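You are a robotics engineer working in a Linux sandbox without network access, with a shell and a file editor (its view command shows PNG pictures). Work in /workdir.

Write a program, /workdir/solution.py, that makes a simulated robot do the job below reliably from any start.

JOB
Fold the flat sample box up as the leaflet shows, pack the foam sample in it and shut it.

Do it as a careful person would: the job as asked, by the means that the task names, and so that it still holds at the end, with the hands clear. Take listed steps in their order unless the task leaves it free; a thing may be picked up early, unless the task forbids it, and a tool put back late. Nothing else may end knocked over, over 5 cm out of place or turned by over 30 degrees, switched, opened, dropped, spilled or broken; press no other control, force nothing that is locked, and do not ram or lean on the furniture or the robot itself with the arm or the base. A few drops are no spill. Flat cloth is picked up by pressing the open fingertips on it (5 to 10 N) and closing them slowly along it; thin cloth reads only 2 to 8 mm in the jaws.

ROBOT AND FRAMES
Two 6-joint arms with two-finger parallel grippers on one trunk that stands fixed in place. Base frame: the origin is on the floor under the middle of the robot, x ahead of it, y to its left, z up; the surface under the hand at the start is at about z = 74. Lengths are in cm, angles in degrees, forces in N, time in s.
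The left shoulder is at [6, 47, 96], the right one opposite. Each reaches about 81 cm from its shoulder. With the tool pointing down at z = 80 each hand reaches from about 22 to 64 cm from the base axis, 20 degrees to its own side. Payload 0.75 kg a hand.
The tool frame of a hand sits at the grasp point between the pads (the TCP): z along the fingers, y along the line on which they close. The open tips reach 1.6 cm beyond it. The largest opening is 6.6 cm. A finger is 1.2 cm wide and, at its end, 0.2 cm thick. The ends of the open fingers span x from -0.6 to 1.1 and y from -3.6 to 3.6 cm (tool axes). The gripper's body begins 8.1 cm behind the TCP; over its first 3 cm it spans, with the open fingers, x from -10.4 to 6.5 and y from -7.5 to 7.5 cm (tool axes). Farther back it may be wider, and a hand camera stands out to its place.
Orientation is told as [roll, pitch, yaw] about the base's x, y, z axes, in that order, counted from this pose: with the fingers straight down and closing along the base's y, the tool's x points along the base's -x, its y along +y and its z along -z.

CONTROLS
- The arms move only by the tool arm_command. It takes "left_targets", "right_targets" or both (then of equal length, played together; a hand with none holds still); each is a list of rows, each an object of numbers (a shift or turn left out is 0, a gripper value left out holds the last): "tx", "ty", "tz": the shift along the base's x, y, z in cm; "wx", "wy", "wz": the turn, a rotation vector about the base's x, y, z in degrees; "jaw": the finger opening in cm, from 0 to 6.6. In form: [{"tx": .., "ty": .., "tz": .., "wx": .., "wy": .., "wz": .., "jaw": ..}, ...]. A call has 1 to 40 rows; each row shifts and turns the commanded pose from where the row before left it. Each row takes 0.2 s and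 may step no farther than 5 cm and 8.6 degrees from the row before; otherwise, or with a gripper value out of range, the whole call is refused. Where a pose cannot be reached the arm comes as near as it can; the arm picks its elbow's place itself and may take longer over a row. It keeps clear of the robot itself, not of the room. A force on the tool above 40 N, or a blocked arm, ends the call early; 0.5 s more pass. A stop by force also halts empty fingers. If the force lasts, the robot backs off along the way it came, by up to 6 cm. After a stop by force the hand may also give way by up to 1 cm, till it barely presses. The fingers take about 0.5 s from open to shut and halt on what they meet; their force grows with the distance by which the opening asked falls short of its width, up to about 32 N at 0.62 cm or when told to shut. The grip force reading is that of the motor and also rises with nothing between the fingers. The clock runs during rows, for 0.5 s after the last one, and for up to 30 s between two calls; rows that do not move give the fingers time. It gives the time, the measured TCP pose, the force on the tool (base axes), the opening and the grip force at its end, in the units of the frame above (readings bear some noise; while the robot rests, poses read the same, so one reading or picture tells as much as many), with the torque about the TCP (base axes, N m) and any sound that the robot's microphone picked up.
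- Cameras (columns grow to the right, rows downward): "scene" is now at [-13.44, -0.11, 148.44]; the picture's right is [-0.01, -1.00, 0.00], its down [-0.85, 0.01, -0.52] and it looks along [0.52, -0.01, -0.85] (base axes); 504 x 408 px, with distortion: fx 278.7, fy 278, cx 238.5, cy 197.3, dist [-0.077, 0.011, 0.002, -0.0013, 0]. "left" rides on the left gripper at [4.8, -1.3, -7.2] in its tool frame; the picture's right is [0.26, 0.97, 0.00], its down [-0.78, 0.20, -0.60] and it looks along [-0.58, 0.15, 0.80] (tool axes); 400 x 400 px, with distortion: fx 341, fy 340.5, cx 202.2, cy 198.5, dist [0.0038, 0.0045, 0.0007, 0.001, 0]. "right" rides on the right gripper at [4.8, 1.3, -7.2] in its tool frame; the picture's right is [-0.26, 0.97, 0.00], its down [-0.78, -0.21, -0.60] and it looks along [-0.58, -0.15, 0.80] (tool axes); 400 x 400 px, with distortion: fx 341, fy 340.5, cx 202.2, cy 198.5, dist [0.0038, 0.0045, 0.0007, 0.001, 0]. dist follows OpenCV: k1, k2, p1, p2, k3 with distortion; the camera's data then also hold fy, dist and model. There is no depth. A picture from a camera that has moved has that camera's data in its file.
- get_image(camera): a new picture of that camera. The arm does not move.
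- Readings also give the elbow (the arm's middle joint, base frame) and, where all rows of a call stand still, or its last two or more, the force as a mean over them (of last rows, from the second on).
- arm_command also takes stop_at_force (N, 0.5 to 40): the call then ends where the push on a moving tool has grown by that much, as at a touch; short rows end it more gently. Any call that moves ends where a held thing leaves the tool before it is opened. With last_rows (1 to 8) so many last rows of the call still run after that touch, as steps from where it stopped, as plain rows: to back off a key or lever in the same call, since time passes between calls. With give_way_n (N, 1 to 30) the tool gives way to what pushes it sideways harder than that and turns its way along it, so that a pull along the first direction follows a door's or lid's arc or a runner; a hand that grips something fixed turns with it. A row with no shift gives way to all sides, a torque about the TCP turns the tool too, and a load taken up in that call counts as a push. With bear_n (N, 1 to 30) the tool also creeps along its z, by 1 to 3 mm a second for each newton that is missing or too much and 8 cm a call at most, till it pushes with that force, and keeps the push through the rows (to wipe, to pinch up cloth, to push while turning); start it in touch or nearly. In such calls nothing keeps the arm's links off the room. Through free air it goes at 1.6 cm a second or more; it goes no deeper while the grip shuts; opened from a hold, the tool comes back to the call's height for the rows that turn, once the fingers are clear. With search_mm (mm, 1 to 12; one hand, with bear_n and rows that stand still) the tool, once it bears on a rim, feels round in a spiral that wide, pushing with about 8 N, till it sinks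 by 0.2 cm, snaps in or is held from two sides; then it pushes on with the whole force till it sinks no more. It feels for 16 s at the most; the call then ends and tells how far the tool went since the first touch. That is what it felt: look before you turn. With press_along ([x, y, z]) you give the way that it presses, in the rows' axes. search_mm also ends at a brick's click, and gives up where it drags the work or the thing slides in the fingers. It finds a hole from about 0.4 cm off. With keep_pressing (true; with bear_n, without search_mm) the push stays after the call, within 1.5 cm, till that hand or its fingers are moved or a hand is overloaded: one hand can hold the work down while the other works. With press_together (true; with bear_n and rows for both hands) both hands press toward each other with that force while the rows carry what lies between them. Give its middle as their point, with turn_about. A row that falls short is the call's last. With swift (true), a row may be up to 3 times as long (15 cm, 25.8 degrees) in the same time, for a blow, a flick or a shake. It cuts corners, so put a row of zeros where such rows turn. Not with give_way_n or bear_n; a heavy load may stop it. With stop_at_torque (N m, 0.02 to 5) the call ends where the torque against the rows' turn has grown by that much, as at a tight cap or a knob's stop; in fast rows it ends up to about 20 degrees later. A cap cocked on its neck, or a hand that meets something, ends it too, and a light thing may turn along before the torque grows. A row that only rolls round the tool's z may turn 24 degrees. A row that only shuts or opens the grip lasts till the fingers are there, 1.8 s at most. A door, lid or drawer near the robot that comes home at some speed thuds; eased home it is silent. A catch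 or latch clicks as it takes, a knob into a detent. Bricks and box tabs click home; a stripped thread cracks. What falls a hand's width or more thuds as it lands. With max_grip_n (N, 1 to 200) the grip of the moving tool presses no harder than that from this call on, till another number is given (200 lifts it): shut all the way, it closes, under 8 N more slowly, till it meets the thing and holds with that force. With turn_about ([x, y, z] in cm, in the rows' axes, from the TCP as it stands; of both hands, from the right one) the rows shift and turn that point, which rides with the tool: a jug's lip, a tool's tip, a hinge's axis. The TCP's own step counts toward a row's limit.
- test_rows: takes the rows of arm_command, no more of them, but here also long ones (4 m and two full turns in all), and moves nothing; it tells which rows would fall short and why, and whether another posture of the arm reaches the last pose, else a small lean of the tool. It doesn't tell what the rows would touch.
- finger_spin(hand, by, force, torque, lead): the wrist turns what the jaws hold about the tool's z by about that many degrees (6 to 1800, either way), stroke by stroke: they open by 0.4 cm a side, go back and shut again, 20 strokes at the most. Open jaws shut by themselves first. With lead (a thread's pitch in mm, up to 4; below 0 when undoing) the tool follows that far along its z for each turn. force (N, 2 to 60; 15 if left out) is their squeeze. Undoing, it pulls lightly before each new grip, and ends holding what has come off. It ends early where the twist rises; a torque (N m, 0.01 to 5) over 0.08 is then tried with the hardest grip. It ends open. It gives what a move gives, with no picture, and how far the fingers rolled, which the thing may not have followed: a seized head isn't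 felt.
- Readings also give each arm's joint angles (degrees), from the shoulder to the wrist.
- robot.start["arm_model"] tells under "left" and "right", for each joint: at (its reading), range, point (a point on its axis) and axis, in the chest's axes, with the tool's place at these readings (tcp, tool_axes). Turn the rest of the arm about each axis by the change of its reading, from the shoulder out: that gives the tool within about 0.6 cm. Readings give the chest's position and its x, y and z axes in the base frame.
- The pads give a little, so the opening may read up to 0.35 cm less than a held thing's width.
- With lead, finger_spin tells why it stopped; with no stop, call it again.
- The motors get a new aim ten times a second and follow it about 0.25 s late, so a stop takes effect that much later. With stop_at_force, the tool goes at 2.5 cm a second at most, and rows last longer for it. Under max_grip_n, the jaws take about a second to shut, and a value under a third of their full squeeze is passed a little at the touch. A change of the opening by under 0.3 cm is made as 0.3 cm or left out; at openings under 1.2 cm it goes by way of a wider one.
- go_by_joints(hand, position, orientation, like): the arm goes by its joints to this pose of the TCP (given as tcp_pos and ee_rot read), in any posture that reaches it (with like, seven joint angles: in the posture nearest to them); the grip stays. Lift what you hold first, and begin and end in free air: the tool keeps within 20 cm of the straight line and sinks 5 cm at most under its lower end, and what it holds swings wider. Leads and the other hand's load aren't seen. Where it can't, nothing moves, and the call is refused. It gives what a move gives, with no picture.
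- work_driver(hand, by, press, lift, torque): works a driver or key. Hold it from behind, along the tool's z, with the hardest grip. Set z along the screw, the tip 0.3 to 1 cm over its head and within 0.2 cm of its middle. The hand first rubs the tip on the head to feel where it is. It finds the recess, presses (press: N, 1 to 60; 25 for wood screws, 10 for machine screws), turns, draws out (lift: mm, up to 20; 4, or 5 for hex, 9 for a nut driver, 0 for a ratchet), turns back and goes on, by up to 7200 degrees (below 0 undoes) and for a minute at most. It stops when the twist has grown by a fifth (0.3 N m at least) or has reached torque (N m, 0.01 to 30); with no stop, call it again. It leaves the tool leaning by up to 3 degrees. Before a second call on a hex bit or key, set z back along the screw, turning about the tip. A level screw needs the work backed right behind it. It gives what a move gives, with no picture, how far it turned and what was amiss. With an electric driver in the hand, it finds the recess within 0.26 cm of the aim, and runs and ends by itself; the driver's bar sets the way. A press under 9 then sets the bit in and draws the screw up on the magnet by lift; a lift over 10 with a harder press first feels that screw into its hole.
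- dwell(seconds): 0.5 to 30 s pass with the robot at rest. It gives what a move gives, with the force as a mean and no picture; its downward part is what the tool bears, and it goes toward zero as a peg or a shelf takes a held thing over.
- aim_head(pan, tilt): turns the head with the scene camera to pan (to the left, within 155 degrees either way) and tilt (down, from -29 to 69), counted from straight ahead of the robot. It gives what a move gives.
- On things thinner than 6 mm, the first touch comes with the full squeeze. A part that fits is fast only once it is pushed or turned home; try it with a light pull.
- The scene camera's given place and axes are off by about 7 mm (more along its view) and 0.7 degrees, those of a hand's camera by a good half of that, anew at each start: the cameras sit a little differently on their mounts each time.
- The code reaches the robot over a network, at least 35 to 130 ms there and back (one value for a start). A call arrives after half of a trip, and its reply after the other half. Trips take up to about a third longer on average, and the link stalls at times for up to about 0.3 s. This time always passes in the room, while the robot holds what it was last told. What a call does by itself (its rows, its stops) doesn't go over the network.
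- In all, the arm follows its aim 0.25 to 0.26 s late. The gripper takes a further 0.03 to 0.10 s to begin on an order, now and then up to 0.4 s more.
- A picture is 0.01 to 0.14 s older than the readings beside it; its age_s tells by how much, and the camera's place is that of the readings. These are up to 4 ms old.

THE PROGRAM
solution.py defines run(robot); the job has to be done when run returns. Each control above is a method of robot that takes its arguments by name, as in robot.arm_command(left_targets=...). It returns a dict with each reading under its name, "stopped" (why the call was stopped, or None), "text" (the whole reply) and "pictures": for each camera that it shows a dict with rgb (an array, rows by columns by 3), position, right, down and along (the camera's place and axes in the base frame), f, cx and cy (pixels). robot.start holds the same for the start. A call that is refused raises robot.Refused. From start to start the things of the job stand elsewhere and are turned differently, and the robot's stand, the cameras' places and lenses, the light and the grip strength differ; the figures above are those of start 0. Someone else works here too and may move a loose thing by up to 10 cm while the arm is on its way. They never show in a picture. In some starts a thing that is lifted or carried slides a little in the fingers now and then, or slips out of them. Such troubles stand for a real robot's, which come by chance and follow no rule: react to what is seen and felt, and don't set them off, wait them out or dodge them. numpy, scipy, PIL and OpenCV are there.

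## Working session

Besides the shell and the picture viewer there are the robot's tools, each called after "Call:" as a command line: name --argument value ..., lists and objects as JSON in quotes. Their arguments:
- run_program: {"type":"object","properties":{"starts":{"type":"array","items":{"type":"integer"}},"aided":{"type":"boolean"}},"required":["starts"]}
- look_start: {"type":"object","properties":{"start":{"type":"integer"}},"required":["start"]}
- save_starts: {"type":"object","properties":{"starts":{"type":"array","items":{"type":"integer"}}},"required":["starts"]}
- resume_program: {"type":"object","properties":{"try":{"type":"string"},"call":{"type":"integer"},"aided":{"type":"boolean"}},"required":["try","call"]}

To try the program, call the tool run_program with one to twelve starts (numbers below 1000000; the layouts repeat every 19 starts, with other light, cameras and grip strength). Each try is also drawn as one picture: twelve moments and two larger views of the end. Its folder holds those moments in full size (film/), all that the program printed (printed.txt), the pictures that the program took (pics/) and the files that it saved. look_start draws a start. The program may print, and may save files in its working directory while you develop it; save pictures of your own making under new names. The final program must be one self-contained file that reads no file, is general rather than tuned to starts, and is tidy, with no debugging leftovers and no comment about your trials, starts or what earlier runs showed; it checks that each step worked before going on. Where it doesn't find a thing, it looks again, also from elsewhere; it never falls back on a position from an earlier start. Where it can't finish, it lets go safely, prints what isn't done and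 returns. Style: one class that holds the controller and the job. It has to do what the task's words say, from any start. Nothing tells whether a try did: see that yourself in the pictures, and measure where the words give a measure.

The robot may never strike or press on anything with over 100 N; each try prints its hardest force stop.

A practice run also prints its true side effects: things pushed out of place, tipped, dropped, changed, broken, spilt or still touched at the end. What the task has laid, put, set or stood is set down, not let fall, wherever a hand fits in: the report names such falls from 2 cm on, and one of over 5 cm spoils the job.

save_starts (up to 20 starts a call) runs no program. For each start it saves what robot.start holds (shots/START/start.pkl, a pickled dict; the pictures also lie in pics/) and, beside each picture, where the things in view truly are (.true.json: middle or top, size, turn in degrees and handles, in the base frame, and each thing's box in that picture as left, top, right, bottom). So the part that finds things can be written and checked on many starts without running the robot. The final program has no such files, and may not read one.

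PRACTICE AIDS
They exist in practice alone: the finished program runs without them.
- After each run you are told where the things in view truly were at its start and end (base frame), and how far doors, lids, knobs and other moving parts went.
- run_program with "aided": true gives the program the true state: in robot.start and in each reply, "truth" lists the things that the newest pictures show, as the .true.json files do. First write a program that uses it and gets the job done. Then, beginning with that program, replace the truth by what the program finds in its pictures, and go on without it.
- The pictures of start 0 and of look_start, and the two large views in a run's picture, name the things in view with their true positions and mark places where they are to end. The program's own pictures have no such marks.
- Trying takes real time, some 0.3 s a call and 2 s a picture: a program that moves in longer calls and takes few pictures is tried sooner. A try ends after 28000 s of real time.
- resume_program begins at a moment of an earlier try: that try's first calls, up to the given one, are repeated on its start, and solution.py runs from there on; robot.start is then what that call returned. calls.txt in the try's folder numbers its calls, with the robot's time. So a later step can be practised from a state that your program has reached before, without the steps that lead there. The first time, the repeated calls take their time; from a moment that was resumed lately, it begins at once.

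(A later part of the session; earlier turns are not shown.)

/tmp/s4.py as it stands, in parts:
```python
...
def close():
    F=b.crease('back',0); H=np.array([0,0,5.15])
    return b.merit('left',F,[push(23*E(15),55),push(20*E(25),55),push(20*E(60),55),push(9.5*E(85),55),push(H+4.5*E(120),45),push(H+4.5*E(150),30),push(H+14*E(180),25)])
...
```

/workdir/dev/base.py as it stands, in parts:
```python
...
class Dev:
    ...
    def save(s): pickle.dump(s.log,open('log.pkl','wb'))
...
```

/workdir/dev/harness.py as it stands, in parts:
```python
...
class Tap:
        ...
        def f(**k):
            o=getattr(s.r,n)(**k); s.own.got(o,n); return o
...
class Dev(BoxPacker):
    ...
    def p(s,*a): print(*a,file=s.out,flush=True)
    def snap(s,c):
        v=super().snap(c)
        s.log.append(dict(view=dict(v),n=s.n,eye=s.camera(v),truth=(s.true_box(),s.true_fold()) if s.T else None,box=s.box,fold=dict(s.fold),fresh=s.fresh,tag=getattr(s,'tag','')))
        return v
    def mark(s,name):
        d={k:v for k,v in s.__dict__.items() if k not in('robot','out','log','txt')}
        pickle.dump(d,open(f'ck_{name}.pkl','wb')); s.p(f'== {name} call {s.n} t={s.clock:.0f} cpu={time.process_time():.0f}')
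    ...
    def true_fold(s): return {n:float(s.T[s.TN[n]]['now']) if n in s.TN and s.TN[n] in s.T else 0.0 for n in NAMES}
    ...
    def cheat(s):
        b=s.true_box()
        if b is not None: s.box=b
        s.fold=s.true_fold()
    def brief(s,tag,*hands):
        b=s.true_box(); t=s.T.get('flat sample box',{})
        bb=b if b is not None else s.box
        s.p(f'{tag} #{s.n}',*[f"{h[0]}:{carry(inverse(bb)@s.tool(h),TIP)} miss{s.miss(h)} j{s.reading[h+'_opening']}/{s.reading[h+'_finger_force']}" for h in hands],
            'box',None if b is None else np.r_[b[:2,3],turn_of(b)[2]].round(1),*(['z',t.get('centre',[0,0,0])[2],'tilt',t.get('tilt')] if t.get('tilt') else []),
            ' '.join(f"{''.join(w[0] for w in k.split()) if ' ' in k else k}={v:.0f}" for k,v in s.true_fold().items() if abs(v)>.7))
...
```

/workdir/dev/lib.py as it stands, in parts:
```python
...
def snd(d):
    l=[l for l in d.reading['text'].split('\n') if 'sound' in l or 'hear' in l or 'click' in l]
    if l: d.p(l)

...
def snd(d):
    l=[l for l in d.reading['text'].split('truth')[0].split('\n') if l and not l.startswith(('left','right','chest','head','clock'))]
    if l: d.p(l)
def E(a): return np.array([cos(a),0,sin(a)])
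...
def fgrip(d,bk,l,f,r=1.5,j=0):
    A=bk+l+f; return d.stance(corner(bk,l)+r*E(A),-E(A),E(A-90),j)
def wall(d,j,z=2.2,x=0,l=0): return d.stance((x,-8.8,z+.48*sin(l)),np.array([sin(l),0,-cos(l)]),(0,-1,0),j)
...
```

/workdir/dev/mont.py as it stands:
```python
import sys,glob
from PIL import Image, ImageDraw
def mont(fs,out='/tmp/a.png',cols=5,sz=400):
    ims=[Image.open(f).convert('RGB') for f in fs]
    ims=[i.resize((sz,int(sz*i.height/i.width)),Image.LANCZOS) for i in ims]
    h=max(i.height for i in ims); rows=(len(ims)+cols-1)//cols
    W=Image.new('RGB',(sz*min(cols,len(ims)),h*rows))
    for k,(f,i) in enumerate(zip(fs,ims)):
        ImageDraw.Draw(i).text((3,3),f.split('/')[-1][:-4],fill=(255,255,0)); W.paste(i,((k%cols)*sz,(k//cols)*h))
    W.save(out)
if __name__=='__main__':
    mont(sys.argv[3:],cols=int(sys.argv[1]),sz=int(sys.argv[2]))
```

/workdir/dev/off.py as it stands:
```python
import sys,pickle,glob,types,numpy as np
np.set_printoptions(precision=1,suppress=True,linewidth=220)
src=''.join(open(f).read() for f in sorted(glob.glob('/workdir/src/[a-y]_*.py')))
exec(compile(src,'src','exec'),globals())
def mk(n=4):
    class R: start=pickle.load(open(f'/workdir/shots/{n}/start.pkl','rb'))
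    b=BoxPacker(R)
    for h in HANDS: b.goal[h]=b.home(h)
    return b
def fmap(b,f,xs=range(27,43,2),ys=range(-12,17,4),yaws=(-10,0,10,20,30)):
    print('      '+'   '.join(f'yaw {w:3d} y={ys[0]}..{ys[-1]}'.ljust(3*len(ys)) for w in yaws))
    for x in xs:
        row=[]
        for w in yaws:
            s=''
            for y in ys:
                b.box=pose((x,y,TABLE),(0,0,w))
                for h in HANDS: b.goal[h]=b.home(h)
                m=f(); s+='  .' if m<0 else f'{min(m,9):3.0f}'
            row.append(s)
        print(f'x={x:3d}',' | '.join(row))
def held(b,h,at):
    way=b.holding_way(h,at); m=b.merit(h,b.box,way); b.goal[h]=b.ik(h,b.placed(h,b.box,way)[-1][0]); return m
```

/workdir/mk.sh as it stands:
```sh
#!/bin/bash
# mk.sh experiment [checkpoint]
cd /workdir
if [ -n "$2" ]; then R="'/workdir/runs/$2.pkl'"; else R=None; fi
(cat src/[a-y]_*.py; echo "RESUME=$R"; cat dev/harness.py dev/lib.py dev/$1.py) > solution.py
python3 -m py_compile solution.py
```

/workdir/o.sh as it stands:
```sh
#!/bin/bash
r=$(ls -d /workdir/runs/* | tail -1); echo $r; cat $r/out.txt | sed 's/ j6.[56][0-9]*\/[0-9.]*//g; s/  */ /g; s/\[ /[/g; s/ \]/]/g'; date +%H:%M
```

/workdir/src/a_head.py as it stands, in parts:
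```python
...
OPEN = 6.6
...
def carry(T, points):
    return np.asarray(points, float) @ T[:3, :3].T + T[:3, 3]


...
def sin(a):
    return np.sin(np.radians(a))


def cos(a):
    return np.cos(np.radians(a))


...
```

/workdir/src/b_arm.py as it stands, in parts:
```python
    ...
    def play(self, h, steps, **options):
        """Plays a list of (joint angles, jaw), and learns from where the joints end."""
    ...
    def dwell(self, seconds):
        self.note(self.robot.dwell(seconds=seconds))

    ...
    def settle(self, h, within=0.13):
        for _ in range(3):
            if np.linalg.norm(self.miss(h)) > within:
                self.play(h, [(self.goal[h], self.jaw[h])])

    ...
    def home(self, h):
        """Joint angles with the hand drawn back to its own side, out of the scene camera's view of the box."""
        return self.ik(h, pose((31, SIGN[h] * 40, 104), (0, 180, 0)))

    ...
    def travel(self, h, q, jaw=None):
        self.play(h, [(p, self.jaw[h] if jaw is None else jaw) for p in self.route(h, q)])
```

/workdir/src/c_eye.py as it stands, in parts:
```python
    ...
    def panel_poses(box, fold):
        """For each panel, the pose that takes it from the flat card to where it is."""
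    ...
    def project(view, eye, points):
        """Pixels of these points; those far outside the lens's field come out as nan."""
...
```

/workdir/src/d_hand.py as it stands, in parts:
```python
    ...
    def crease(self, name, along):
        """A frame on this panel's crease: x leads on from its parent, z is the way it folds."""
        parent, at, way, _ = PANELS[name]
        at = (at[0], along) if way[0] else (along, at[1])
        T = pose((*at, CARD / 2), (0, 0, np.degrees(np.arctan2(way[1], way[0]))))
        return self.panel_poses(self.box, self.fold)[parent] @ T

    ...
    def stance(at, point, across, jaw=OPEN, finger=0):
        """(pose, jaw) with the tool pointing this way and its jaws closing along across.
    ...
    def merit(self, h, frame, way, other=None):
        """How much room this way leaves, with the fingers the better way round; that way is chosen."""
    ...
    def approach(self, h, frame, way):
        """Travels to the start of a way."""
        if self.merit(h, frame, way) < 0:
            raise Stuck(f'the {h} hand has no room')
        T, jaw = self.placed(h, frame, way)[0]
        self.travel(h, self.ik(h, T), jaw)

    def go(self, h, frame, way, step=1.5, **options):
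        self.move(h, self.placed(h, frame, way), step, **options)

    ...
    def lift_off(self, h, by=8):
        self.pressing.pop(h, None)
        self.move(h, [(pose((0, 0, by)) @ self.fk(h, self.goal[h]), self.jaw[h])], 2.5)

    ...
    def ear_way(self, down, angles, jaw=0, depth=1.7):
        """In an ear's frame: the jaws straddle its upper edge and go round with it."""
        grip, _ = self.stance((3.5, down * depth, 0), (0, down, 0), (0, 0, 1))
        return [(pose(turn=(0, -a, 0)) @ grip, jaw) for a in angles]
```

```bash
cd /workdir; ./o.sh | sed 's/front=[0-9]* top=[0-9]* inner=[0-9]* //; s/[fn]s=[0-9]* [fn]fe=[0-9]* //g'; python3 dev/mont.py 3 500 $(ls -d runs/* | tail -1)/pics/*.png
```

```text
/workdir/runs/055_start4
pinch #410 r:[9.75 -5.22 4.11] miss[0. -0.57 -1.11] j0.27/33.1 box [34.8 3.7 6.9] back=2 lid=-3 flap=79 fbe=85 fw=81 nbe=93 nw=81
1.761980515339462
0 #412 l:[5.4 34.46 1.57] miss[0.37 -0.26 -0.79] j2.96/0.1 box [34.9 3.6 6.9] back=2 lid=-3 flap=79 fbe=85 fw=81 nbe=93 nw=81
1 #413 l:[5.53 32.16 1.64] miss[-0.12 -0.69 -0.86] j2.96/0.1 box [34.9 3.6 6.9] back=2 lid=-3 flap=79 fbe=85 fw=81 nbe=93 nw=81
2 #414 l:[4.81 31.06 4.58] miss[0.12 -0.41 -0.89] j2.96/0.2 box [35. 3.7 6.5] back=7 lid=6 flap=79 fbe=86 fw=81 nbe=93 nw=81
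3 #415 l:[4.68 29.22 9.46] miss[0.04 -0.38 -0.71] j2.96/0.1 box [34.9 3.6 6.5] back=16 lid=12 flap=79 fbe=86 fw=81 nbe=93 nw=81
4 #416 l:[4.36 23.46 16.17] miss[-0.21 -0.25 -0.77] j2.96/0.1 box [34.9 3.5 6.9] back=24 lid=33 flap=79 fbe=86 fw=81 nbe=93 nw=81
5 #417 l:[3.17 17.34 18.51] miss[-0.07 -0.43 -0.58] j2.96/0.1 box [35. 3.5 6.6] back=41 lid=34 flap=79 fbe=88 fw=81 nbe=93 nw=81
6 #418 l:[2.11 13.3 13.97] miss[0.29 -0.41 -0.1] j2.96/0.0 box [35. 3.6 6.3] back=52 lid=34 flap=79 fbe=89 fw=81 nbe=93 nw=81
7 #419 l:[1.63 11.87 9.49] miss[0.41 -0.53 0.05] j2.96/0.1 box [35.1 3.6 5.8] back=58 lid=34 flap=79 fbe=89 fw=81 nbe=93 nw=81
8 #420 l:[1.34 10.17 9.94] miss[0.49 -0.42 -0.28] j2.96/0.1 box [35.1 3.6 5.8] back=68 lid=34 flap=79 fbe=89 fw=81 nbe=93 nw=81
9 #421 l:[1.04 8.74 9.07] miss[0.61 -0.43 0.06] j2.96/0.2 box [35.1 3.6 5.8] back=79 lid=34 flap=79 fbe=89 fw=81 nbe=93 nw=81
10 #422 l:[1.15 7.9 8.57] miss[0.39 -0.54 -0.16] j2.96/0.0 box [35.1 3.6 5.8] back=84 lid=37 flap=79 fbe=90 fw=81 nbe=93 nw=81
11 #423 l:[1.15 7.31 8.2] miss[0.31 -0.59 -0.59] j2.89/0.0 box [35.1 3.6 5.8] back=87 lid=39 flap=79 fbe=90 fw=81 nbe=93 nw=81
let go #427 l:[1.2 11.64 7.89] miss[0.55 -0.21 -0.27] j2.96/0.1 box [33.9 -1. -0.8] back=64 lid=27 flap=79 fbe=89 fw=80 nbe=93 nw=81
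== ajar call 428 t=798 cpu=1
155 #429 l:[1.11 11.76 7.52] miss[0.81 -0.18 -0.39] j2.96/0.2 box [33.6 -1.4 -1.4] back=62 lid=29 flap=85 fbe=89 fw=80 nbe=93 nw=81
160 #430 l:[1.04 12.28 7.2] miss[0.87 -0.4 -0.43] j2.96/0.1 box [33.6 -1.9 -1.4] back=55 lid=36 flap=85 fbe=89 fw=80 nbe=93 nw=81
165 #431 l:[1.09 12.93 6.61] miss[0.81 -0.53 -0.21] j2.96/0.2 box [33.5 -2.5 -1.4] back=45 lid=46 flap=85 fbe=89 fw=80 nbe=93 nw=81
end 433 800.5
21:43
```

View /tmp/a.png

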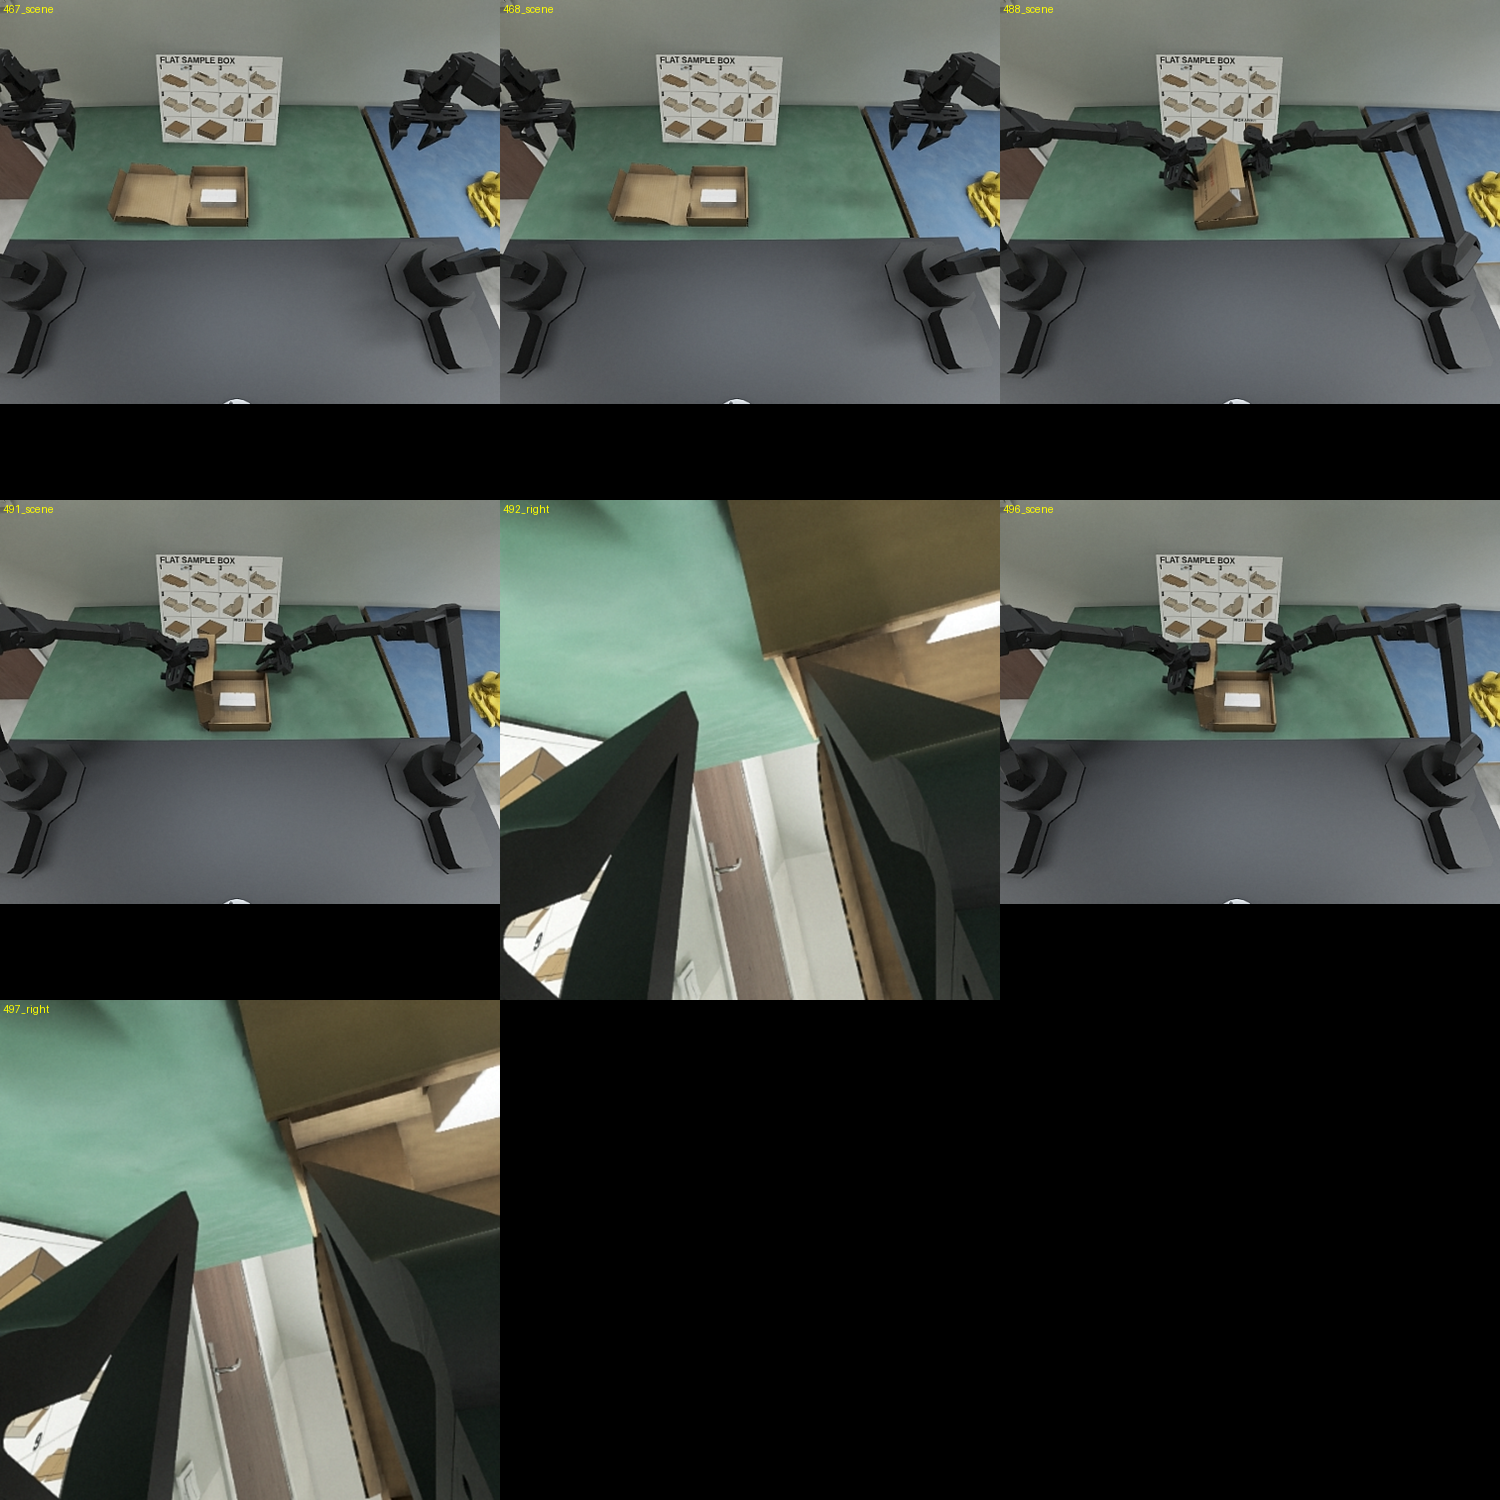

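```bash
cd /workdir; cat > dev/x14.py <<'E'
def main(d):
    h='right'; g='left'; d.snap('scene'); d.cheat(); B=d.box; F=d.crease('back',0); H=np.array([0,0,5.15])
    S=lambda y,z,j=OPEN,l=45:d.stance((0,y,z),np.array([0,sin(l),-cos(l)]),(1,0,0),j)
    d.approach(h,B,[S(-8.3,10),S(-8.3,5.6)]); d.go(h,B,[S(-8.3,6.8)]); d.settle(h); d.pressing[h]=0; d.go(h,B,[S(-8.3,5.6)],.6); d.pressing[h]=1.4; d.play(h,[(d.goal[h],OPEN)]); d.brief('press',h)
    push=lambda p,lean:d.stance(p,-E(90-lean),(0,1,0),3)
    w=[push((25,0,4),45),push((24,0,.5),45),push((21.3,0,.5),45),push(21*E(10),48),push(20.7*E(25),55),push(20.5*E(50),55),push(19*E(70),55),push(14*E(80),55),push(9.5*E(85),55),push(H+4.5*E(100),50),push(H+4.5*E(120),45),push(H+4.5*E(130),42),push(H+4.5*E(140),38),push(H+4.5*E(148),30)]
    d.p(d.merit(g,F,w)); d.approach(g,F,w); d.go(g,F,w[1:3]); d.go(g,F,w[3:7]); d.brief('up',g)
    for k,s in enumerate(w[7:]):
        d.go(g,F,[s],1); d.brief(f'{k}',g)
    d.snap('scene'); d.mark('ajar')
    for r,a in ((7,152),(10,155),(11,159)):
        d.go(g,F,[push(H+r*E(a),30)],1); d.brief(f'{r} {a}',g)
    d.pressing.pop(h); d.go(h,B,[S(-9,7),S(-12,8.5)]); d.snap('scene'); d.brief('let go',g,h); d.snap(h); d.mark('wide')
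    d.go(h,B,[S(-7.4,8.5)],.7); d.brief('flap in',g,h)
    d.go(g,F,[push(H+11*E(164),30)],1); d.brief('164',g); d.go(h,B,[S(-7.5,7)],.7); d.brief('flap in',g,h)
    d.go(g,F,[push(H+11*E(169),30)],1); d.brief('169',g); d.snap('scene'); d.go(h,B,[S(-12,7)],.7); d.brief('out',g,h)
    for a in (174,178,181):
        d.go(g,F,[push(H+12*E(a),30)],1); d.brief(f'{a}',g); snd(d)
    d.lift_off(g); d.brief('free',g); d.dwell(5); d.brief('later'); d.snap('scene'); d.snap(h); d.mark('shut')
E
./mk.sh x14 054_start4/ck_packed; cat > v.sh <<'E'
#!/bin/bash
./o.sh | sed 's/front=[0-9]* top=[0-9]* inner=[0-9]* //; s/[fn]s=[0-9]* [fn]fe=[0-9]* //g'; python3 dev/mont.py ${1:-3} ${2:-400} $(ls -d runs/* | tail -1)/pics/*.png
E
chmod +x v.sh
```

```text
(no output)
```

Call:
resume_program --try "054_start4" --call 403 --aided true

```text
start 4: the program ran to its end; ended at 810 s after 35 calls; force stops 0; side effects: sample box lid is still touched; picture: runs/056_start4/film.png
truly, at the start (base frame, cm): flat sample box middle [36.2, 4.1, 74.1], turned 10.0 degrees; foam sample middle [36.8, -24.4, 75.7], turned 47.0 degrees; flat sample box inside top [36.2, 4.3, 74.2], turned 10.0 degrees; flat sample box inner wall middle [39.2, -12.8, 74.1], turned to -0.0 degrees (shut 90.0, open 0.0); flat sample box left front ear middle [26.2, -9.5, 74.1], turned to -0.0 degrees (shut 90.0, open 0.0); flat sample box wall top middle [38.7, -10.0, 74.1], turned to -0.0 degrees (shut 90.0, open 0.0); flat sample box front wall middle [38.2, -7.3, 74.1], turned to -0.0 degrees (shut 90.0, open 0.0); flat sample box back wall middle [34.1, 15.5, 74.1], turned to -0.0 degrees (shut 90.0, open 0.0); flat sample box left back ear middle [22.2, 13.3, 74.1], turned to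 0.0 degrees (shut 90.0, open 0.0); flat sample box lid middle [32.1, 26.5, 74.1], turned to 0.0 degrees (shut 90.0, open 0.0); flat sample box right back ear middle [46.1, 17.6, 74.1], turned to 0.0 degrees (shut 90.0, open 0.0); flat sample box left side middle [24.2, 2.0, 74.1], turned to 0.0 degrees (shut 90.0, open 0.0); flat sample box left lid wing middle [20.9, 24.9, 74.1], turned to 0.0 degrees (shut 90.0, open 0.0); flat sample box right side middle [48.2, 6.3, 74.1], turned to 0.0 degrees (shut 90.0, open 0.0); flat sample box right front ear middle [50.2, -5.2, 74.1], turned to -0.0 degrees (shut 90.0, open 0.0); flat sample box right lid wing middle [43.2, 28.9, 74.1], turned to 0.0 degrees (shut 90.0, open 0.0)
truly, at the end (base frame, cm): flat sample box middle [35.5, -11.9, 74.1], turned -1.0 degrees; foam sample middle [35.4, -11.8, 75.9], turned -92.0 degrees; flat sample box inside top [35.5, -11.7, 74.2], turned -1.0 degrees; flat sample box lid middle [35.8, 1.7, 86.7], turned to 27.2 degrees (shut 90.0, open 0.0); flat sample box lid flap middle [35.8, 1.1, 96.0], turned to 79.8 degrees (shut 90.0, open 0.0); flat sample box back wall middle [35.7, -1.3, 76.2], turned to 53.1 degrees (shut 90.0, open 0.0); flat sample box right back ear middle [42.5, -3.1, 76.7], turned to 87.3 degrees (shut 90.0, open 0.0); flat sample box left back ear middle [28.8, -3.2, 76.7], turned to 95.0 degrees (shut 90.0, open 0.0); flat sample box left lid wing middle [26.1, -0.1, 87.5], turned to 80.6 degrees (shut 90.0, open 0.0); flat sample box right lid wing middle [45.3, -0.5, 87.5], turned to 80.3 degrees (shut 90.0, open 0.0); flat sample box right side middle [45.1, -12.0, 76.7], turned to 89.2 degrees (shut 90.0, open 0.0); flat sample box left side middle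 [25.9, -11.7, 76.7], turned to 89.2 degrees (shut 90.0, open 0.0); flat sample box wall top middle [35.3, -20.6, 79.3], turned to 87.9 degrees (shut 90.0, open 0.0); flat sample box inner wall middle [35.3, -20.3, 76.8], turned to 91.3 degrees (shut 90.0, open 0.0); leaflet for the sample box middle [70.5, 5.5, 87.3], turned -93.0 degrees
truly, parts that move: flat sample box inner wall turns from 90 (shut) to 0 (open) degrees: -0 at the start, -0 to 91.8 on the way, 91.3 at the end; flat sample box left front ear turns from 90 (shut) to 0 (open) degrees: -0 at the start, -0 to -0 on the way, -0 at the end; flat sample box wall top turns from 90 (shut) to 0 (open) degrees: -0 at the start, -0 to 88.7 on the way, 87.9 at the end; flat sample box front wall turns from 90 (shut) to 0 (open) degrees: -0 at the start, -0 to -0 on the way, -0 at the end; flat sample box back wall turns from 90 (shut) to 0 (open) degrees: -0 at the start, -0 to 91 on the way, 53.1 at the end; flat sample box left back ear turns from 90 (shut) to 0 (open) degrees: 0 at the start, 0 to 108.8 on the way, 95 at the end; flat sample box lid turns from 90 (shut) to 0 (open) degrees: 0 at the start, -3.2 to 54 on the way, 27.2 at the end; flat sample box right back ear turns from 90 (shut) to 0 (open) degrees: 0 at the start, 0 to 106.7 on the way, 87.3 at the end
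```

```bash
cd /workdir; ./v.sh
```

```text
/workdir/runs/056_start4
press #408 r:[0.06 -8.03 5.59] miss[0.03 -0.21 0.01] box [35.6 5.3 -1.6] back=7 lid=-3 flap=79 fbe=85 fw=82 nbe=93 nw=82
1.5619805153394735
up #411 l:[0.2 15.53 18.76] miss[-0.2 -0.02 -0.82] j2.96/0.1 box [35.7 5.2 -1.4] back=67 lid=6 flap=79 fbe=88 fw=82 nbe=93 nw=82
0 #412 l:[-0.13 11.93 14.13] miss[0.12 -0.49 -0.27] j2.96/0.1 box [35.7 5.2 -1.4] back=73 lid=9 flap=79 fbe=89 fw=82 nbe=93 nw=82
1 #413 l:[-0.24 10.59 9.51] miss[0.22 -0.76 0.04] j2.96/0.0 box [35.7 5.2 -1.4] back=77 lid=9 flap=79 fbe=89 fw=82 nbe=93 nw=82
2 #414 l:[-0.49 8.54 10.11] miss[0.48 -0.32 -0.45] j2.96/0.0 box [35.7 5.2 -1.4] back=89 lid=9 flap=79 fbe=90 fw=82 nbe=93 nw=82
3 #415 l:[-0.42 7.2 9.21] miss[0.41 -0.46 -0.08] j2.96/0.8 box [35.7 5.2 -1.4] back=90 lid=24 flap=79 fbe=90 fw=82 nbe=93 nw=82
4 #416 l:[-0.42 6.5 8.85] miss[0.41 -0.39 -0.18] j2.96/0.6 box [35.7 5.2 -1.4] back=90 lid=34 flap=79 fbe=90 fw=82 nbe=93 nw=82
5 #417 l:[-0.35 6.31 8.69] miss[0.2 -0.66 -0.56] j2.89/0.1 box [35.7 5.1 -1.9] back=91 lid=37 flap=79 fbe=94 fw=81 nbe=95 nw=81
6 #418 l:[-0.37 6.35 8.65] miss[0.05 -0.57 -1.04] j2.93/0.1 box [35.8 4.6 -2.5] back=91 lid=36 flap=79 fbe=107 fw=80 nbe=109 nw=81
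== ajar call 419 t=789 cpu=1
7 152 #420 l:[-0.47 8.28 8.74] miss[1.15 0.09 -0.22] j2.96/0.1 box [35. -0.4 -0.5] back=91 lid=26 flap=79 fbe=107 fw=80 nbe=109 nw=81
10 155 #421 l:[-0.24 12.72 9.5] miss[0.46 -0.38 -0.04] j2.96/0.0 box [35. -7.2 -2.] back=91 lid=19 flap=79 fbe=107 fw=80 nbe=109 nw=81
11 159 #422 l:[-0.21 12.92 9.35] miss[0.62 -0.18 -0.18] j2.96/0.0 box [34.8 -8.8 -2.] back=91 lid=19 flap=79 fbe=107 fw=80 nbe=109 nw=81
let go #424 l:[-0.16 12.84 9.37] miss[0.57 -0.11 -0.2] j2.96/0.0 r:[0.57 2.37 8.86] miss[-0.06 -0.2 -0.36] box [34.8 -8.8 -2.] back=61 lid=19 flap=79 fbe=107 fw=80 nbe=109 nw=81
== wide call 425 t=794 cpu=1
flap in #426 l:[-0.14 12.83 9.36] miss[0.55 -0.1 -0.19] j2.96/0.0 r:[0.53 6.6 8.33] miss[-0.05 0.17 0.17] box [34.8 -8.8 -2.] back=61 lid=19 flap=79 fbe=88 fw=80 nbe=95 nw=81
164 #427 l:[-0.14 12.73 8.52] miss[0.54 -0.3 -0.26] j2.96/0.1 box [34.8 -8.8 -2.] back=61 lid=19 flap=80 fbe=88 fw=80 nbe=95 nw=81
flap in #428 l:[-0.12 12.69 8.53] miss[0.53 -0.27 -0.27] j2.96/0.0 r:[0.41 6.71 6.95] miss[0.06 -0.05 0.05] box [34.8 -8.8 -2.] back=61 lid=19 flap=81 fbe=88 fw=80 nbe=95 nw=81
169 #429 l:[-0.27 12.71 7.43] miss[0.67 -0.51 -0.1] j2.96/0.1 box [34.8 -8.8 -2.] back=59 lid=22 flap=94 fbe=88 fw=80 nbe=95 nw=81
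out #431 l:[-0.29 12.68 7.4] miss[0.69 -0.48 -0.07] j2.96/0.1 r:[0.64 2.4 7.25] miss[-0.12 -0.22 -0.25] box [34.8 -8.8 -2.] back=59 lid=23 flap=94 fbe=88 fw=80 nbe=95 nw=81
174 #432 l:[-0.19 13.18 6.89] miss[0.47 -0.31 -0.41] j2.96/0.0 box [34.8 -10.6 -2.] back=50 lid=32 flap=94 fbe=87 fw=80 nbe=95 nw=81
178 #433 l:[-0.18 13.9 6.1] miss[0.55 -0.3 -0.45] j2.96/0.0 box [34.7 -11.4 -2.] back=38 lid=44 flap=94 fbe=86 fw=80 nbe=95 nw=81
181 #434 l:[-0.19 14.39 5.36] miss[0.59 -0.33 -0.34] j2.96/0.2 box [34.7 -11.9 -1.8] back=28 lid=54 flap=94 fbe=85 fw=80 nbe=95 nw=81
free #435 l:[-0.05 14.22 13.07] miss[0.45 -0.15 -0.05] j2.96/0.0 box [34.7 -11.9 -1.8] back=52 lid=29 flap=80 fbe=87 fw=80 nbe=95 nw=81
later #436 box [34.7 -11.9 -1.8] back=53 lid=27 flap=80 fbe=87 fw=80 nbe=95 nw=81
== shut call 438 t=810 cpu=1
end 438 810.3
21:47
```

```bash
cd /workdir; cat > dev/x13.py <<'E'
def main(d):
    h='right'; g='left'; d.snap('scene'); d.cheat(); B=d.box
    for n in ('near wing','far wing'):
        F=d.crease(n,29.3); down=-np.sign(F[:3,1]@d.panel_poses(d.box,d.fold)['lid'][:3,1]); W=lambda *k:d.ear_way(down,*k); a=d.fold[n]
        way=W([a],4,-7)+W(np.arange(80,165,20)); d.p(n,d.merit(g,F,way))
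        d.approach(g,F,way); d.go(g,F,W([a],4)); d.settle(g); d.go(g,F,W([a])); d.brief('start',g)
        d.go(g,F,W(np.linspace(a,163,9))); d.brief(' ',g)
        d.dwell(2); d.go(g,F,W(np.linspace(163,90,7))+W([90],3)+W([90],3,-7)); d.snap('scene'); d.brief('free',g); d.cheat()
    F=d.crease('back',0); f=d.fold; d.mark('wings')
    a0=(f['back'],f['lid'],f['flap']+10); bk=f['back']+f['lid']
    path=[(bk,0,a) for a in (40,70,100,124)]
    w=[fgrip(d,*a0,8,4),fgrip(d,*a0,2.2,4)]+[fgrip(d,*a,2.2) for a in path]
    d.p(d.merit(g,F,w)); d.approach(g,F,w); d.go(g,F,w[1:2]); d.settle(g); d.go(g,F,[fgrip(d,*a0,2.2)]); d.brief('grip',g)
    d.go(g,F,w[2:]); d.brief('over',g)
    d.dwell(2); d.go(g,F,[fgrip(d,bk,0,a,2.2) for a in (100,70)]+[fgrip(d,bk,0,70,2.2,3),fgrip(d,bk,0,70,8,3)]); d.snap('scene'); d.brief('free',g); d.cheat()
    d.travel(g,d.home(g),OPEN)
    d.go(h,B,[wall(d,4),wall(d,4,9)]); d.snap('scene'); d.cheat(); d.brief('off'); d.mark('flap')
    close(d)
E
python3 - <<'E'
s=open('/workdir/dev/x14.py').read().replace('def main(d)','def close(d)')
s=s.replace("w=[push((25,0,4),45),push((24,0,.5),45),push((21.3,0,.5),45),push(21*E(10),48),push(20.7*E(25),55),","a=d.fold['back']+.77*d.fold['lid']; w=[push(26*E(a),50),push(24.5*E(a-7),50),push(21*E(a-5),50),push(20.7*E(a+5),52),push(20.7*E(a+15),55),")
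s=s.replace("push(14*E(80),55),push(9.5*E(85),55),push(H+4.5*E(100),50),push(H+4.5*E(120),45),push(H+4.5*E(130),42),push(H+4.5*E(140),38),push(H+4.5*E(148),30)]","push(14*E(80),55),push(H+8*E(100),50),push(H+8*E(120),45),push(H+8*E(130),42),push(H+8*E(140),38),push(H+8*E(148),30)]")
s=s.replace("    for r,a in ((7,152),(10,155),(11,159)):","    if d.true_fold()['lid']<48: return\n    for r,a in ((10,154),(11,157)):")
s=s.replace("push=lambda p,lean:d.stance(p,","push=lambda p,lean:d.stance(p+.3*E(90-lean+60),")
open('/workdir/dev/x14.py','w').write(s)
E
cat dev/x14.py >> dev/x13.py; ./mk.sh x13 051_start4/ck_wings
```

```text
(no output)
```

Call:
resume_program --try "051_start4" --call 362 --aided true

```text
start 4: the program ran to its end; ended at 806 s after 71 calls; force stops 0; side effects: none; picture: runs/057_start4/film.png
truly, at the start (base frame, cm): flat sample box middle [36.2, 4.1, 74.1], turned 10.0 degrees; foam sample middle [36.8, -24.4, 75.7], turned 47.0 degrees; flat sample box inside top [36.2, 4.3, 74.2], turned 10.0 degrees; flat sample box inner wall middle [39.2, -12.8, 74.1], turned to -0.0 degrees (shut 90.0, open 0.0); flat sample box left front ear middle [26.2, -9.5, 74.1], turned to -0.0 degrees (shut 90.0, open 0.0); flat sample box wall top middle [38.7, -10.0, 74.1], turned to -0.0 degrees (shut 90.0, open 0.0); flat sample box front wall middle [38.2, -7.3, 74.1], turned to -0.0 degrees (shut 90.0, open 0.0); flat sample box back wall middle [34.1, 15.5, 74.1], turned to -0.0 degrees (shut 90.0, open 0.0); flat sample box left back ear middle [22.2, 13.3, 74.1], turned to 0.0 degrees (shut 90.0, open 0.0); flat sample box lid middle [32.1, 26.5, 74.1], turned to 0.0 degrees (shut 90.0, open 0.0); flat sample box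 right back ear middle [46.1, 17.6, 74.1], turned to 0.0 degrees (shut 90.0, open 0.0); flat sample box left side middle [24.2, 2.0, 74.1], turned to 0.0 degrees (shut 90.0, open 0.0); flat sample box left lid wing middle [20.9, 24.9, 74.1], turned to 0.0 degrees (shut 90.0, open 0.0); flat sample box right side middle [48.2, 6.3, 74.1], turned to 0.0 degrees (shut 90.0, open 0.0); flat sample box right front ear middle [50.2, -5.2, 74.1], turned to -0.0 degrees (shut 90.0, open 0.0); flat sample box right lid wing middle [43.2, 28.9, 74.1], turned to 0.0 degrees (shut 90.0, open 0.0)
truly, at the end (base frame, cm): flat sample box middle [36.2, 4.5, 74.1], turned -1.0 degrees; foam sample middle [47.0, -30.9, 75.7], turned 1.0 degrees; flat sample box wall top middle [36.0, -4.2, 79.3], turned to 86.5 degrees (shut 90.0, open 0.0); flat sample box front wall middle [36.0, -4.5, 76.7], turned to 89.5 degrees (shut 90.0, open 0.0); flat sample box inner wall middle [36.0, -3.9, 76.8], turned to 92.7 degrees (shut 90.0, open 0.0); flat sample box lid flap middle [36.0, -3.6, 76.7], turned to 86.3 degrees (shut 90.0, open 0.0); flat sample box lid middle [36.2, 5.1, 79.1], turned to 93.6 degrees (shut 90.0, open 0.0); flat sample box left lid wing middle [26.9, 5.0, 77.0], turned to 88.0 degrees (shut 90.0, open 0.0); flat sample box left side middle [26.5, 4.7, 76.7], turned to 89.4 degrees (shut 90.0, open 0.0); flat sample box right side middle [45.8, 4.3, 76.7], turned to 89.4 degrees (shut 90.0, open 0.0); flat sample box back wall middle [36.4, 13.6, 76.7], turned to 87.8 degrees (shut 90.0, open 0.0); flat sample box left back ear middle [29.5, 13.4, 76.7], turned to 89.5 degrees (shut 90.0, open 0.0); flat sample box right back ear middle [43.2, 13.1, 76.7], turned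 to 89.5 degrees (shut 90.0, open 0.0); leaflet for the sample box middle [70.5, 5.5, 87.3], turned -93.0 degrees
truly, parts that move: flat sample box inner wall turns from 90 (shut) to 0 (open) degrees: -0 at the start, -0 to 92.9 on the way, 92.7 at the end; flat sample box left front ear turns from 90 (shut) to 0 (open) degrees: -0 at the start, -0 to -0 on the way, -0 at the end; flat sample box wall top turns from 90 (shut) to 0 (open) degrees: -0 at the start, -0 to 89.1 on the way, 86.5 at the end; flat sample box front wall turns from 90 (shut) to 0 (open) degrees: -0 at the start, -0 to 90.6 on the way, 89.5 at the end; flat sample box back wall turns from 90 (shut) to 0 (open) degrees: -0 at the start, -0 to 90.5 on the way, 87.8 at the end; flat sample box left back ear turns from 90 (shut) to 0 (open) degrees: 0 at the start, 0 to 92.9 on the way, 89.5 at the end; flat sample box lid turns from 90 (shut) to 0 (open) degrees: 0 at the start, -15.8 to 93.6 on the way, 93.6 at the end; flat sample box right back ear turns from 90 (shut) to 0 (open) degrees: 0 at the start, 0 to 90.1 on the way, 89.5 at the end
```

```bash
cd /workdir; ./v.sh
```

```text
/workdir/runs/057_start4
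near wing 3.186590677521159
start #369 l:[-9.86 24.98 10.89] miss[0.03 0.03 -0.54] j0.08/32.8 box [35.6 5.3 -1.7] back=25 lid=-4 flap=-13 fbe=85 fw=82 nbe=93 nw=82
 #370 l:[-5.94 25.89 8.68] miss[-0.04 0. -0.62] j0.3/33.5 box [35.6 5.3 -1.7] back=28 lid=-10 flap=-24 fbe=85 fw=82 nbe=93 nw=150
free #373 l:[-8.91 33.21 14.94] miss[-1.04 -0.22 -1.47] j3.0/0.1 box [35.8 5.4 -2.5] back=24 lid=-5 flap=-13 fbe=85 fw=82 nbe=93 nw=88
far wing 4.044190217660201
start #379 l:[9.88 25.21 10.69] miss[-0.14 -0.04 -0.59] j0.08/33.1 box [35.8 5.3 -2.5] back=24 lid=-5 flap=-13 fbe=85 fw=81 nbe=93 nw=88
 #380 l:[5.92 26.22 8.4] miss[-0.24 -0.25 -0.6] j0.34/33.1 box [35.9 5.4 -2.8] z 74.4 tilt 2 back=28 lid=-16 flap=-23 fbe=85 fw=149 nbe=93 nw=88
free #383 l:[9.53 32.95 13.55] miss[-0.18 0.39 -0.45] j2.96/0.1 box [35.8 5.3 -2.3] back=25 lid=-6 flap=-13 fbe=85 fw=87 nbe=93 nw=88
== wings call 383 t=726 cpu=1
3.915935737079269
grip #389 l:[-0.07 31.75 8.98] miss[0.18 0.06 -0.45] j0.08/33.2 box [35.8 5.3 -2.2] back=25 lid=-5 flap=-6 fbe=85 fw=87 nbe=93 nw=88
over #390 l:[-0.17 28.08 8.99] miss[0.32 -0.02 -0.26] j0.11/32.9 box [35.7 5.4 -2.2] back=20 lid=-2 flap=121 fbe=85 fw=87 nbe=93 nw=88
free #393 l:[0.03 30. 16.3] miss[-0.17 -0.05 -0.89] j2.96/0.1 box [35.8 5.4 -2.7] back=22 lid=-3 flap=67 fbe=85 fw=87 nbe=93 nw=88
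off #396 box [35.8 5.4 -2.7] back=22 lid=-3 flap=67 fbe=85 fw=87 nbe=93 nw=88
== flap call 396 t=750 cpu=1
press #405 r:[-0.01 -8.2 5.84] miss[-0.05 -0.15 -0.24] box [35.8 5.4 -2.5] back=22 lid=-3 flap=67 fbe=85 fw=87 nbe=93 nw=88
6.004655074054528
up #408 l:[0.08 15.55 18.85] miss[-0.3 -0.35 -0.62] j2.96/0.2 box [35.9 5.5 -3.] back=68 lid=5 flap=67 fbe=88 fw=87 nbe=93 nw=88
0 #409 l:[-0.36 11.53 14.31] miss[0.16 -0.41 -0.14] j2.96/0.0 box [35.9 5.5 -3.] back=77 lid=6 flap=67 fbe=89 fw=87 nbe=93 nw=88
1 #410 l:[-0.43 7.6 13.49] miss[0.25 -0.41 -0.09] j2.96/0.1 box [35.9 5.6 -3.] back=90 lid=10 flap=67 fbe=90 fw=87 nbe=93 nw=88
2 #411 l:[-0.42 5.12 12.54] miss[0.24 -0.59 -0.09] j3.0/0.3 box [35.9 5.6 -3.] back=90 lid=27 flap=67 fbe=90 fw=87 nbe=93 nw=88
3 #412 l:[-0.63 3.61 11.8] miss[0.48 -0.25 -0.15] j3.0/0.1 box [35.9 5.6 -3.] back=90 lid=39 flap=67 fbe=90 fw=87 nbe=93 nw=88
4 #413 l:[-0.63 2.53 10.78] miss[0.49 -0.17 -0.13] j3.0/0.4 box [35.9 5.6 -3.] back=90 lid=49 flap=67 fbe=90 fw=87 nbe=93 nw=88
5 #414 l:[-0.66 1.79 9.85] miss[0.5 -0.13 -0.12] j3.0/0.2 box [35.9 5.6 -3.] back=90 lid=57 flap=67 fbe=90 fw=88 nbe=93 nw=88
== ajar call 415 t=785 cpu=1
10 154 #416 l:[-0.76 -0.45 10.33] miss[0.6 -0.09 -0.46] j3.0/0.3 box [35.9 5.6 -3.] back=90 lid=61 flap=67 fbe=90 fw=88 nbe=93 nw=88
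11 157 #417 l:[-0.71 -1.27 10.17] miss[0.54 -0.4 -0.38] j2.96/0.1 box [35.9 5.6 -3.] back=90 lid=64 flap=67 fbe=90 fw=88 nbe=93 nw=88
let go #419 l:[-0.69 -1.22 10.16] miss[0.62 -0.26 -0.38] j2.96/0.0 r:[-0.06 -11.88 8.53] miss[0.06 -0.14 -0.03] box [35.8 5.4 -3.] back=90 lid=64 flap=67 fbe=90 fw=88 nbe=93 nw=88
== wide call 420 t=789 cpu=1
flap in #421 l:[-0.6 -1.12 10.36] miss[0.39 -0.15 -0.57] j2.93/0.0 r:[0.02 -7.99 7.39] miss[-0.17 0.77 1.11] box [36. 5.2 -2.8] back=90 lid=63 flap=94 fbe=90 fw=88 nbe=93 nw=88
164 #422 l:[-0.58 -1.13 10.38] miss[0.25 0.3 -1.85] j2.93/0.0 box [36.1 4.3 -3.6] back=90 lid=62 flap=107 fbe=90 fw=88 nbe=93 nw=88
flap in #423 l:[-0.62 -1.01 9.65] miss[0.37 0.37 -1.12] j3.0/0.4 r:[-0.32 -6.24 6.93] miss[0.19 -0.01 0.07] box [36. 4.1 -4.2] back=87 lid=70 flap=124 fbe=90 fw=88 nbe=93 nw=88
169 #424 l:[-0.67 -1.61 8.02] miss[0.53 -0.24 -0.43] j3.0/0.1 box [35.9 5.1 -2.2] back=88 lid=79 flap=132 fbe=90 fw=88 nbe=93 nw=88
out #426 l:[-0.7 -1.57 7.76] miss[0.6 -0.3 -0.18] j3.0/0.0 r:[0.01 -11.01 7.81] miss[-0.16 -0.74 -0.81] box [35.8 5.1 -2.5] back=87 lid=81 flap=93 fbe=90 fw=88 nbe=93 nw=88
174 #427 l:[-0.68 -1.98 6.91] miss[0.61 -0.18 -0.16] j2.96/0.1 box [35.8 4.3 -2.7] back=90 lid=84 flap=94 fbe=90 fw=88 nbe=93 nw=88
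178 #428 l:[-0.7 -1.87 6.22] miss[0.58 -0.32 -0.31] j2.96/0.1 box [35.8 4.3 -2.7] back=88 lid=89 flap=90 fbe=90 fw=88 nbe=93 nw=88
181 #429 l:[-0.73 -1.77 5.56] miss[0.6 -0.43 -0.28] j3.0/0.5 box [35.8 4.3 -2.7] back=88 lid=93 flap=87 fbe=90 fw=88 nbe=90 nw=88
free #430 l:[-0.4 -2.24 13.29] miss[0.44 -0.17 -0.01] j2.96/0.0 box [35.6 4.5 -2.] back=88 lid=94 flap=86 fbe=90 fw=88 nbe=90 nw=88
later #431 box [35.6 4.5 -2.] back=88 lid=94 flap=86 fbe=90 fw=88 nbe=90 nw=88
== shut call 433 t=806 cpu=2
end 433 805.8
21:52
```

View /workdir/runs/057_start4/film.png

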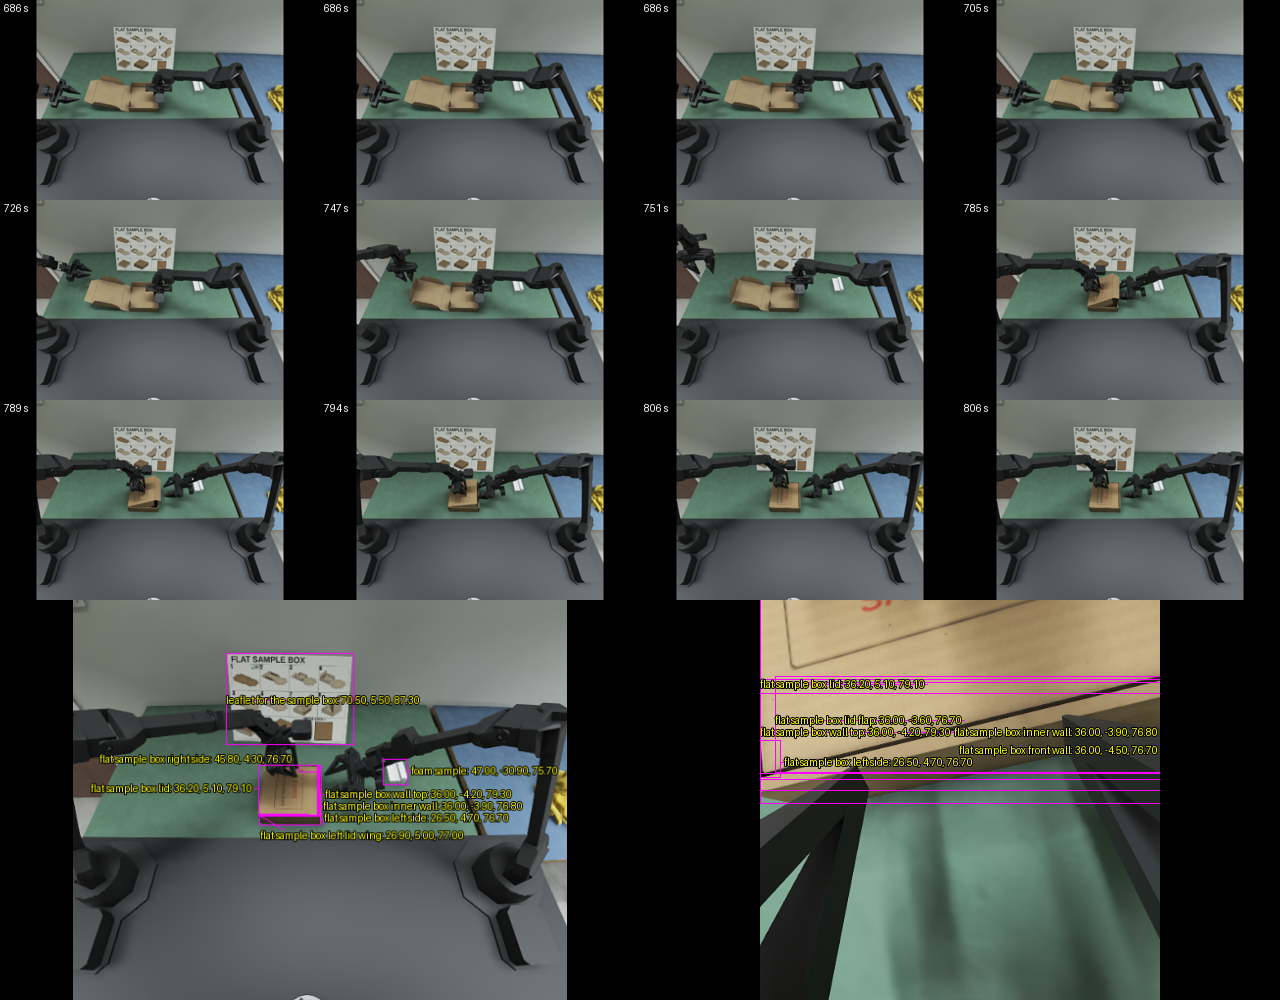

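```bash
cd /workdir
cat > /tmp/l1.py <<'E'
exec(open('/workdir/dev/off.py').read())
from PIL import Image
L=[]
for f in sorted(glob.glob('/workdir/runs/0[2-5]*/log.pkl')):
    for l in pickle.load(open(f,'rb')):
        if l.get('truth') and l['truth'][0] is not None: L.append((f.split('/')[-2],l))
print(len(L), sum(l['view']['name']=='scene' for _,l in L))
pickle.dump(L,open('/tmp/L.pkl','wb'))
S=[(r,l) for r,l in L if l['view']['name']=='scene']
b=mk(); out=[]
for r,l in S[::len(S)//12][:12]:
    c=b.project(l['view'],l['eye'],carry(l['truth'][0],[(0,6,2)]))[0].astype(int)
    im=l['view']['rgb'][c[1]-55:c[1]+45,c[0]-95:c[0]+95]
    im=cv2.resize(im,None,fx=2.7,fy=2.7,interpolation=cv2.INTER_CUBIC); cv2.putText(im,r[:3],(5,15),0,.5,(255,255,0)); out.append(im)
Image.fromarray(np.vstack([np.hstack(out[i:i+3]) for i in range(0,12,3)])).save('/tmp/a.png')
E
python3 /tmp/l1.py
```

```text
107 72
```

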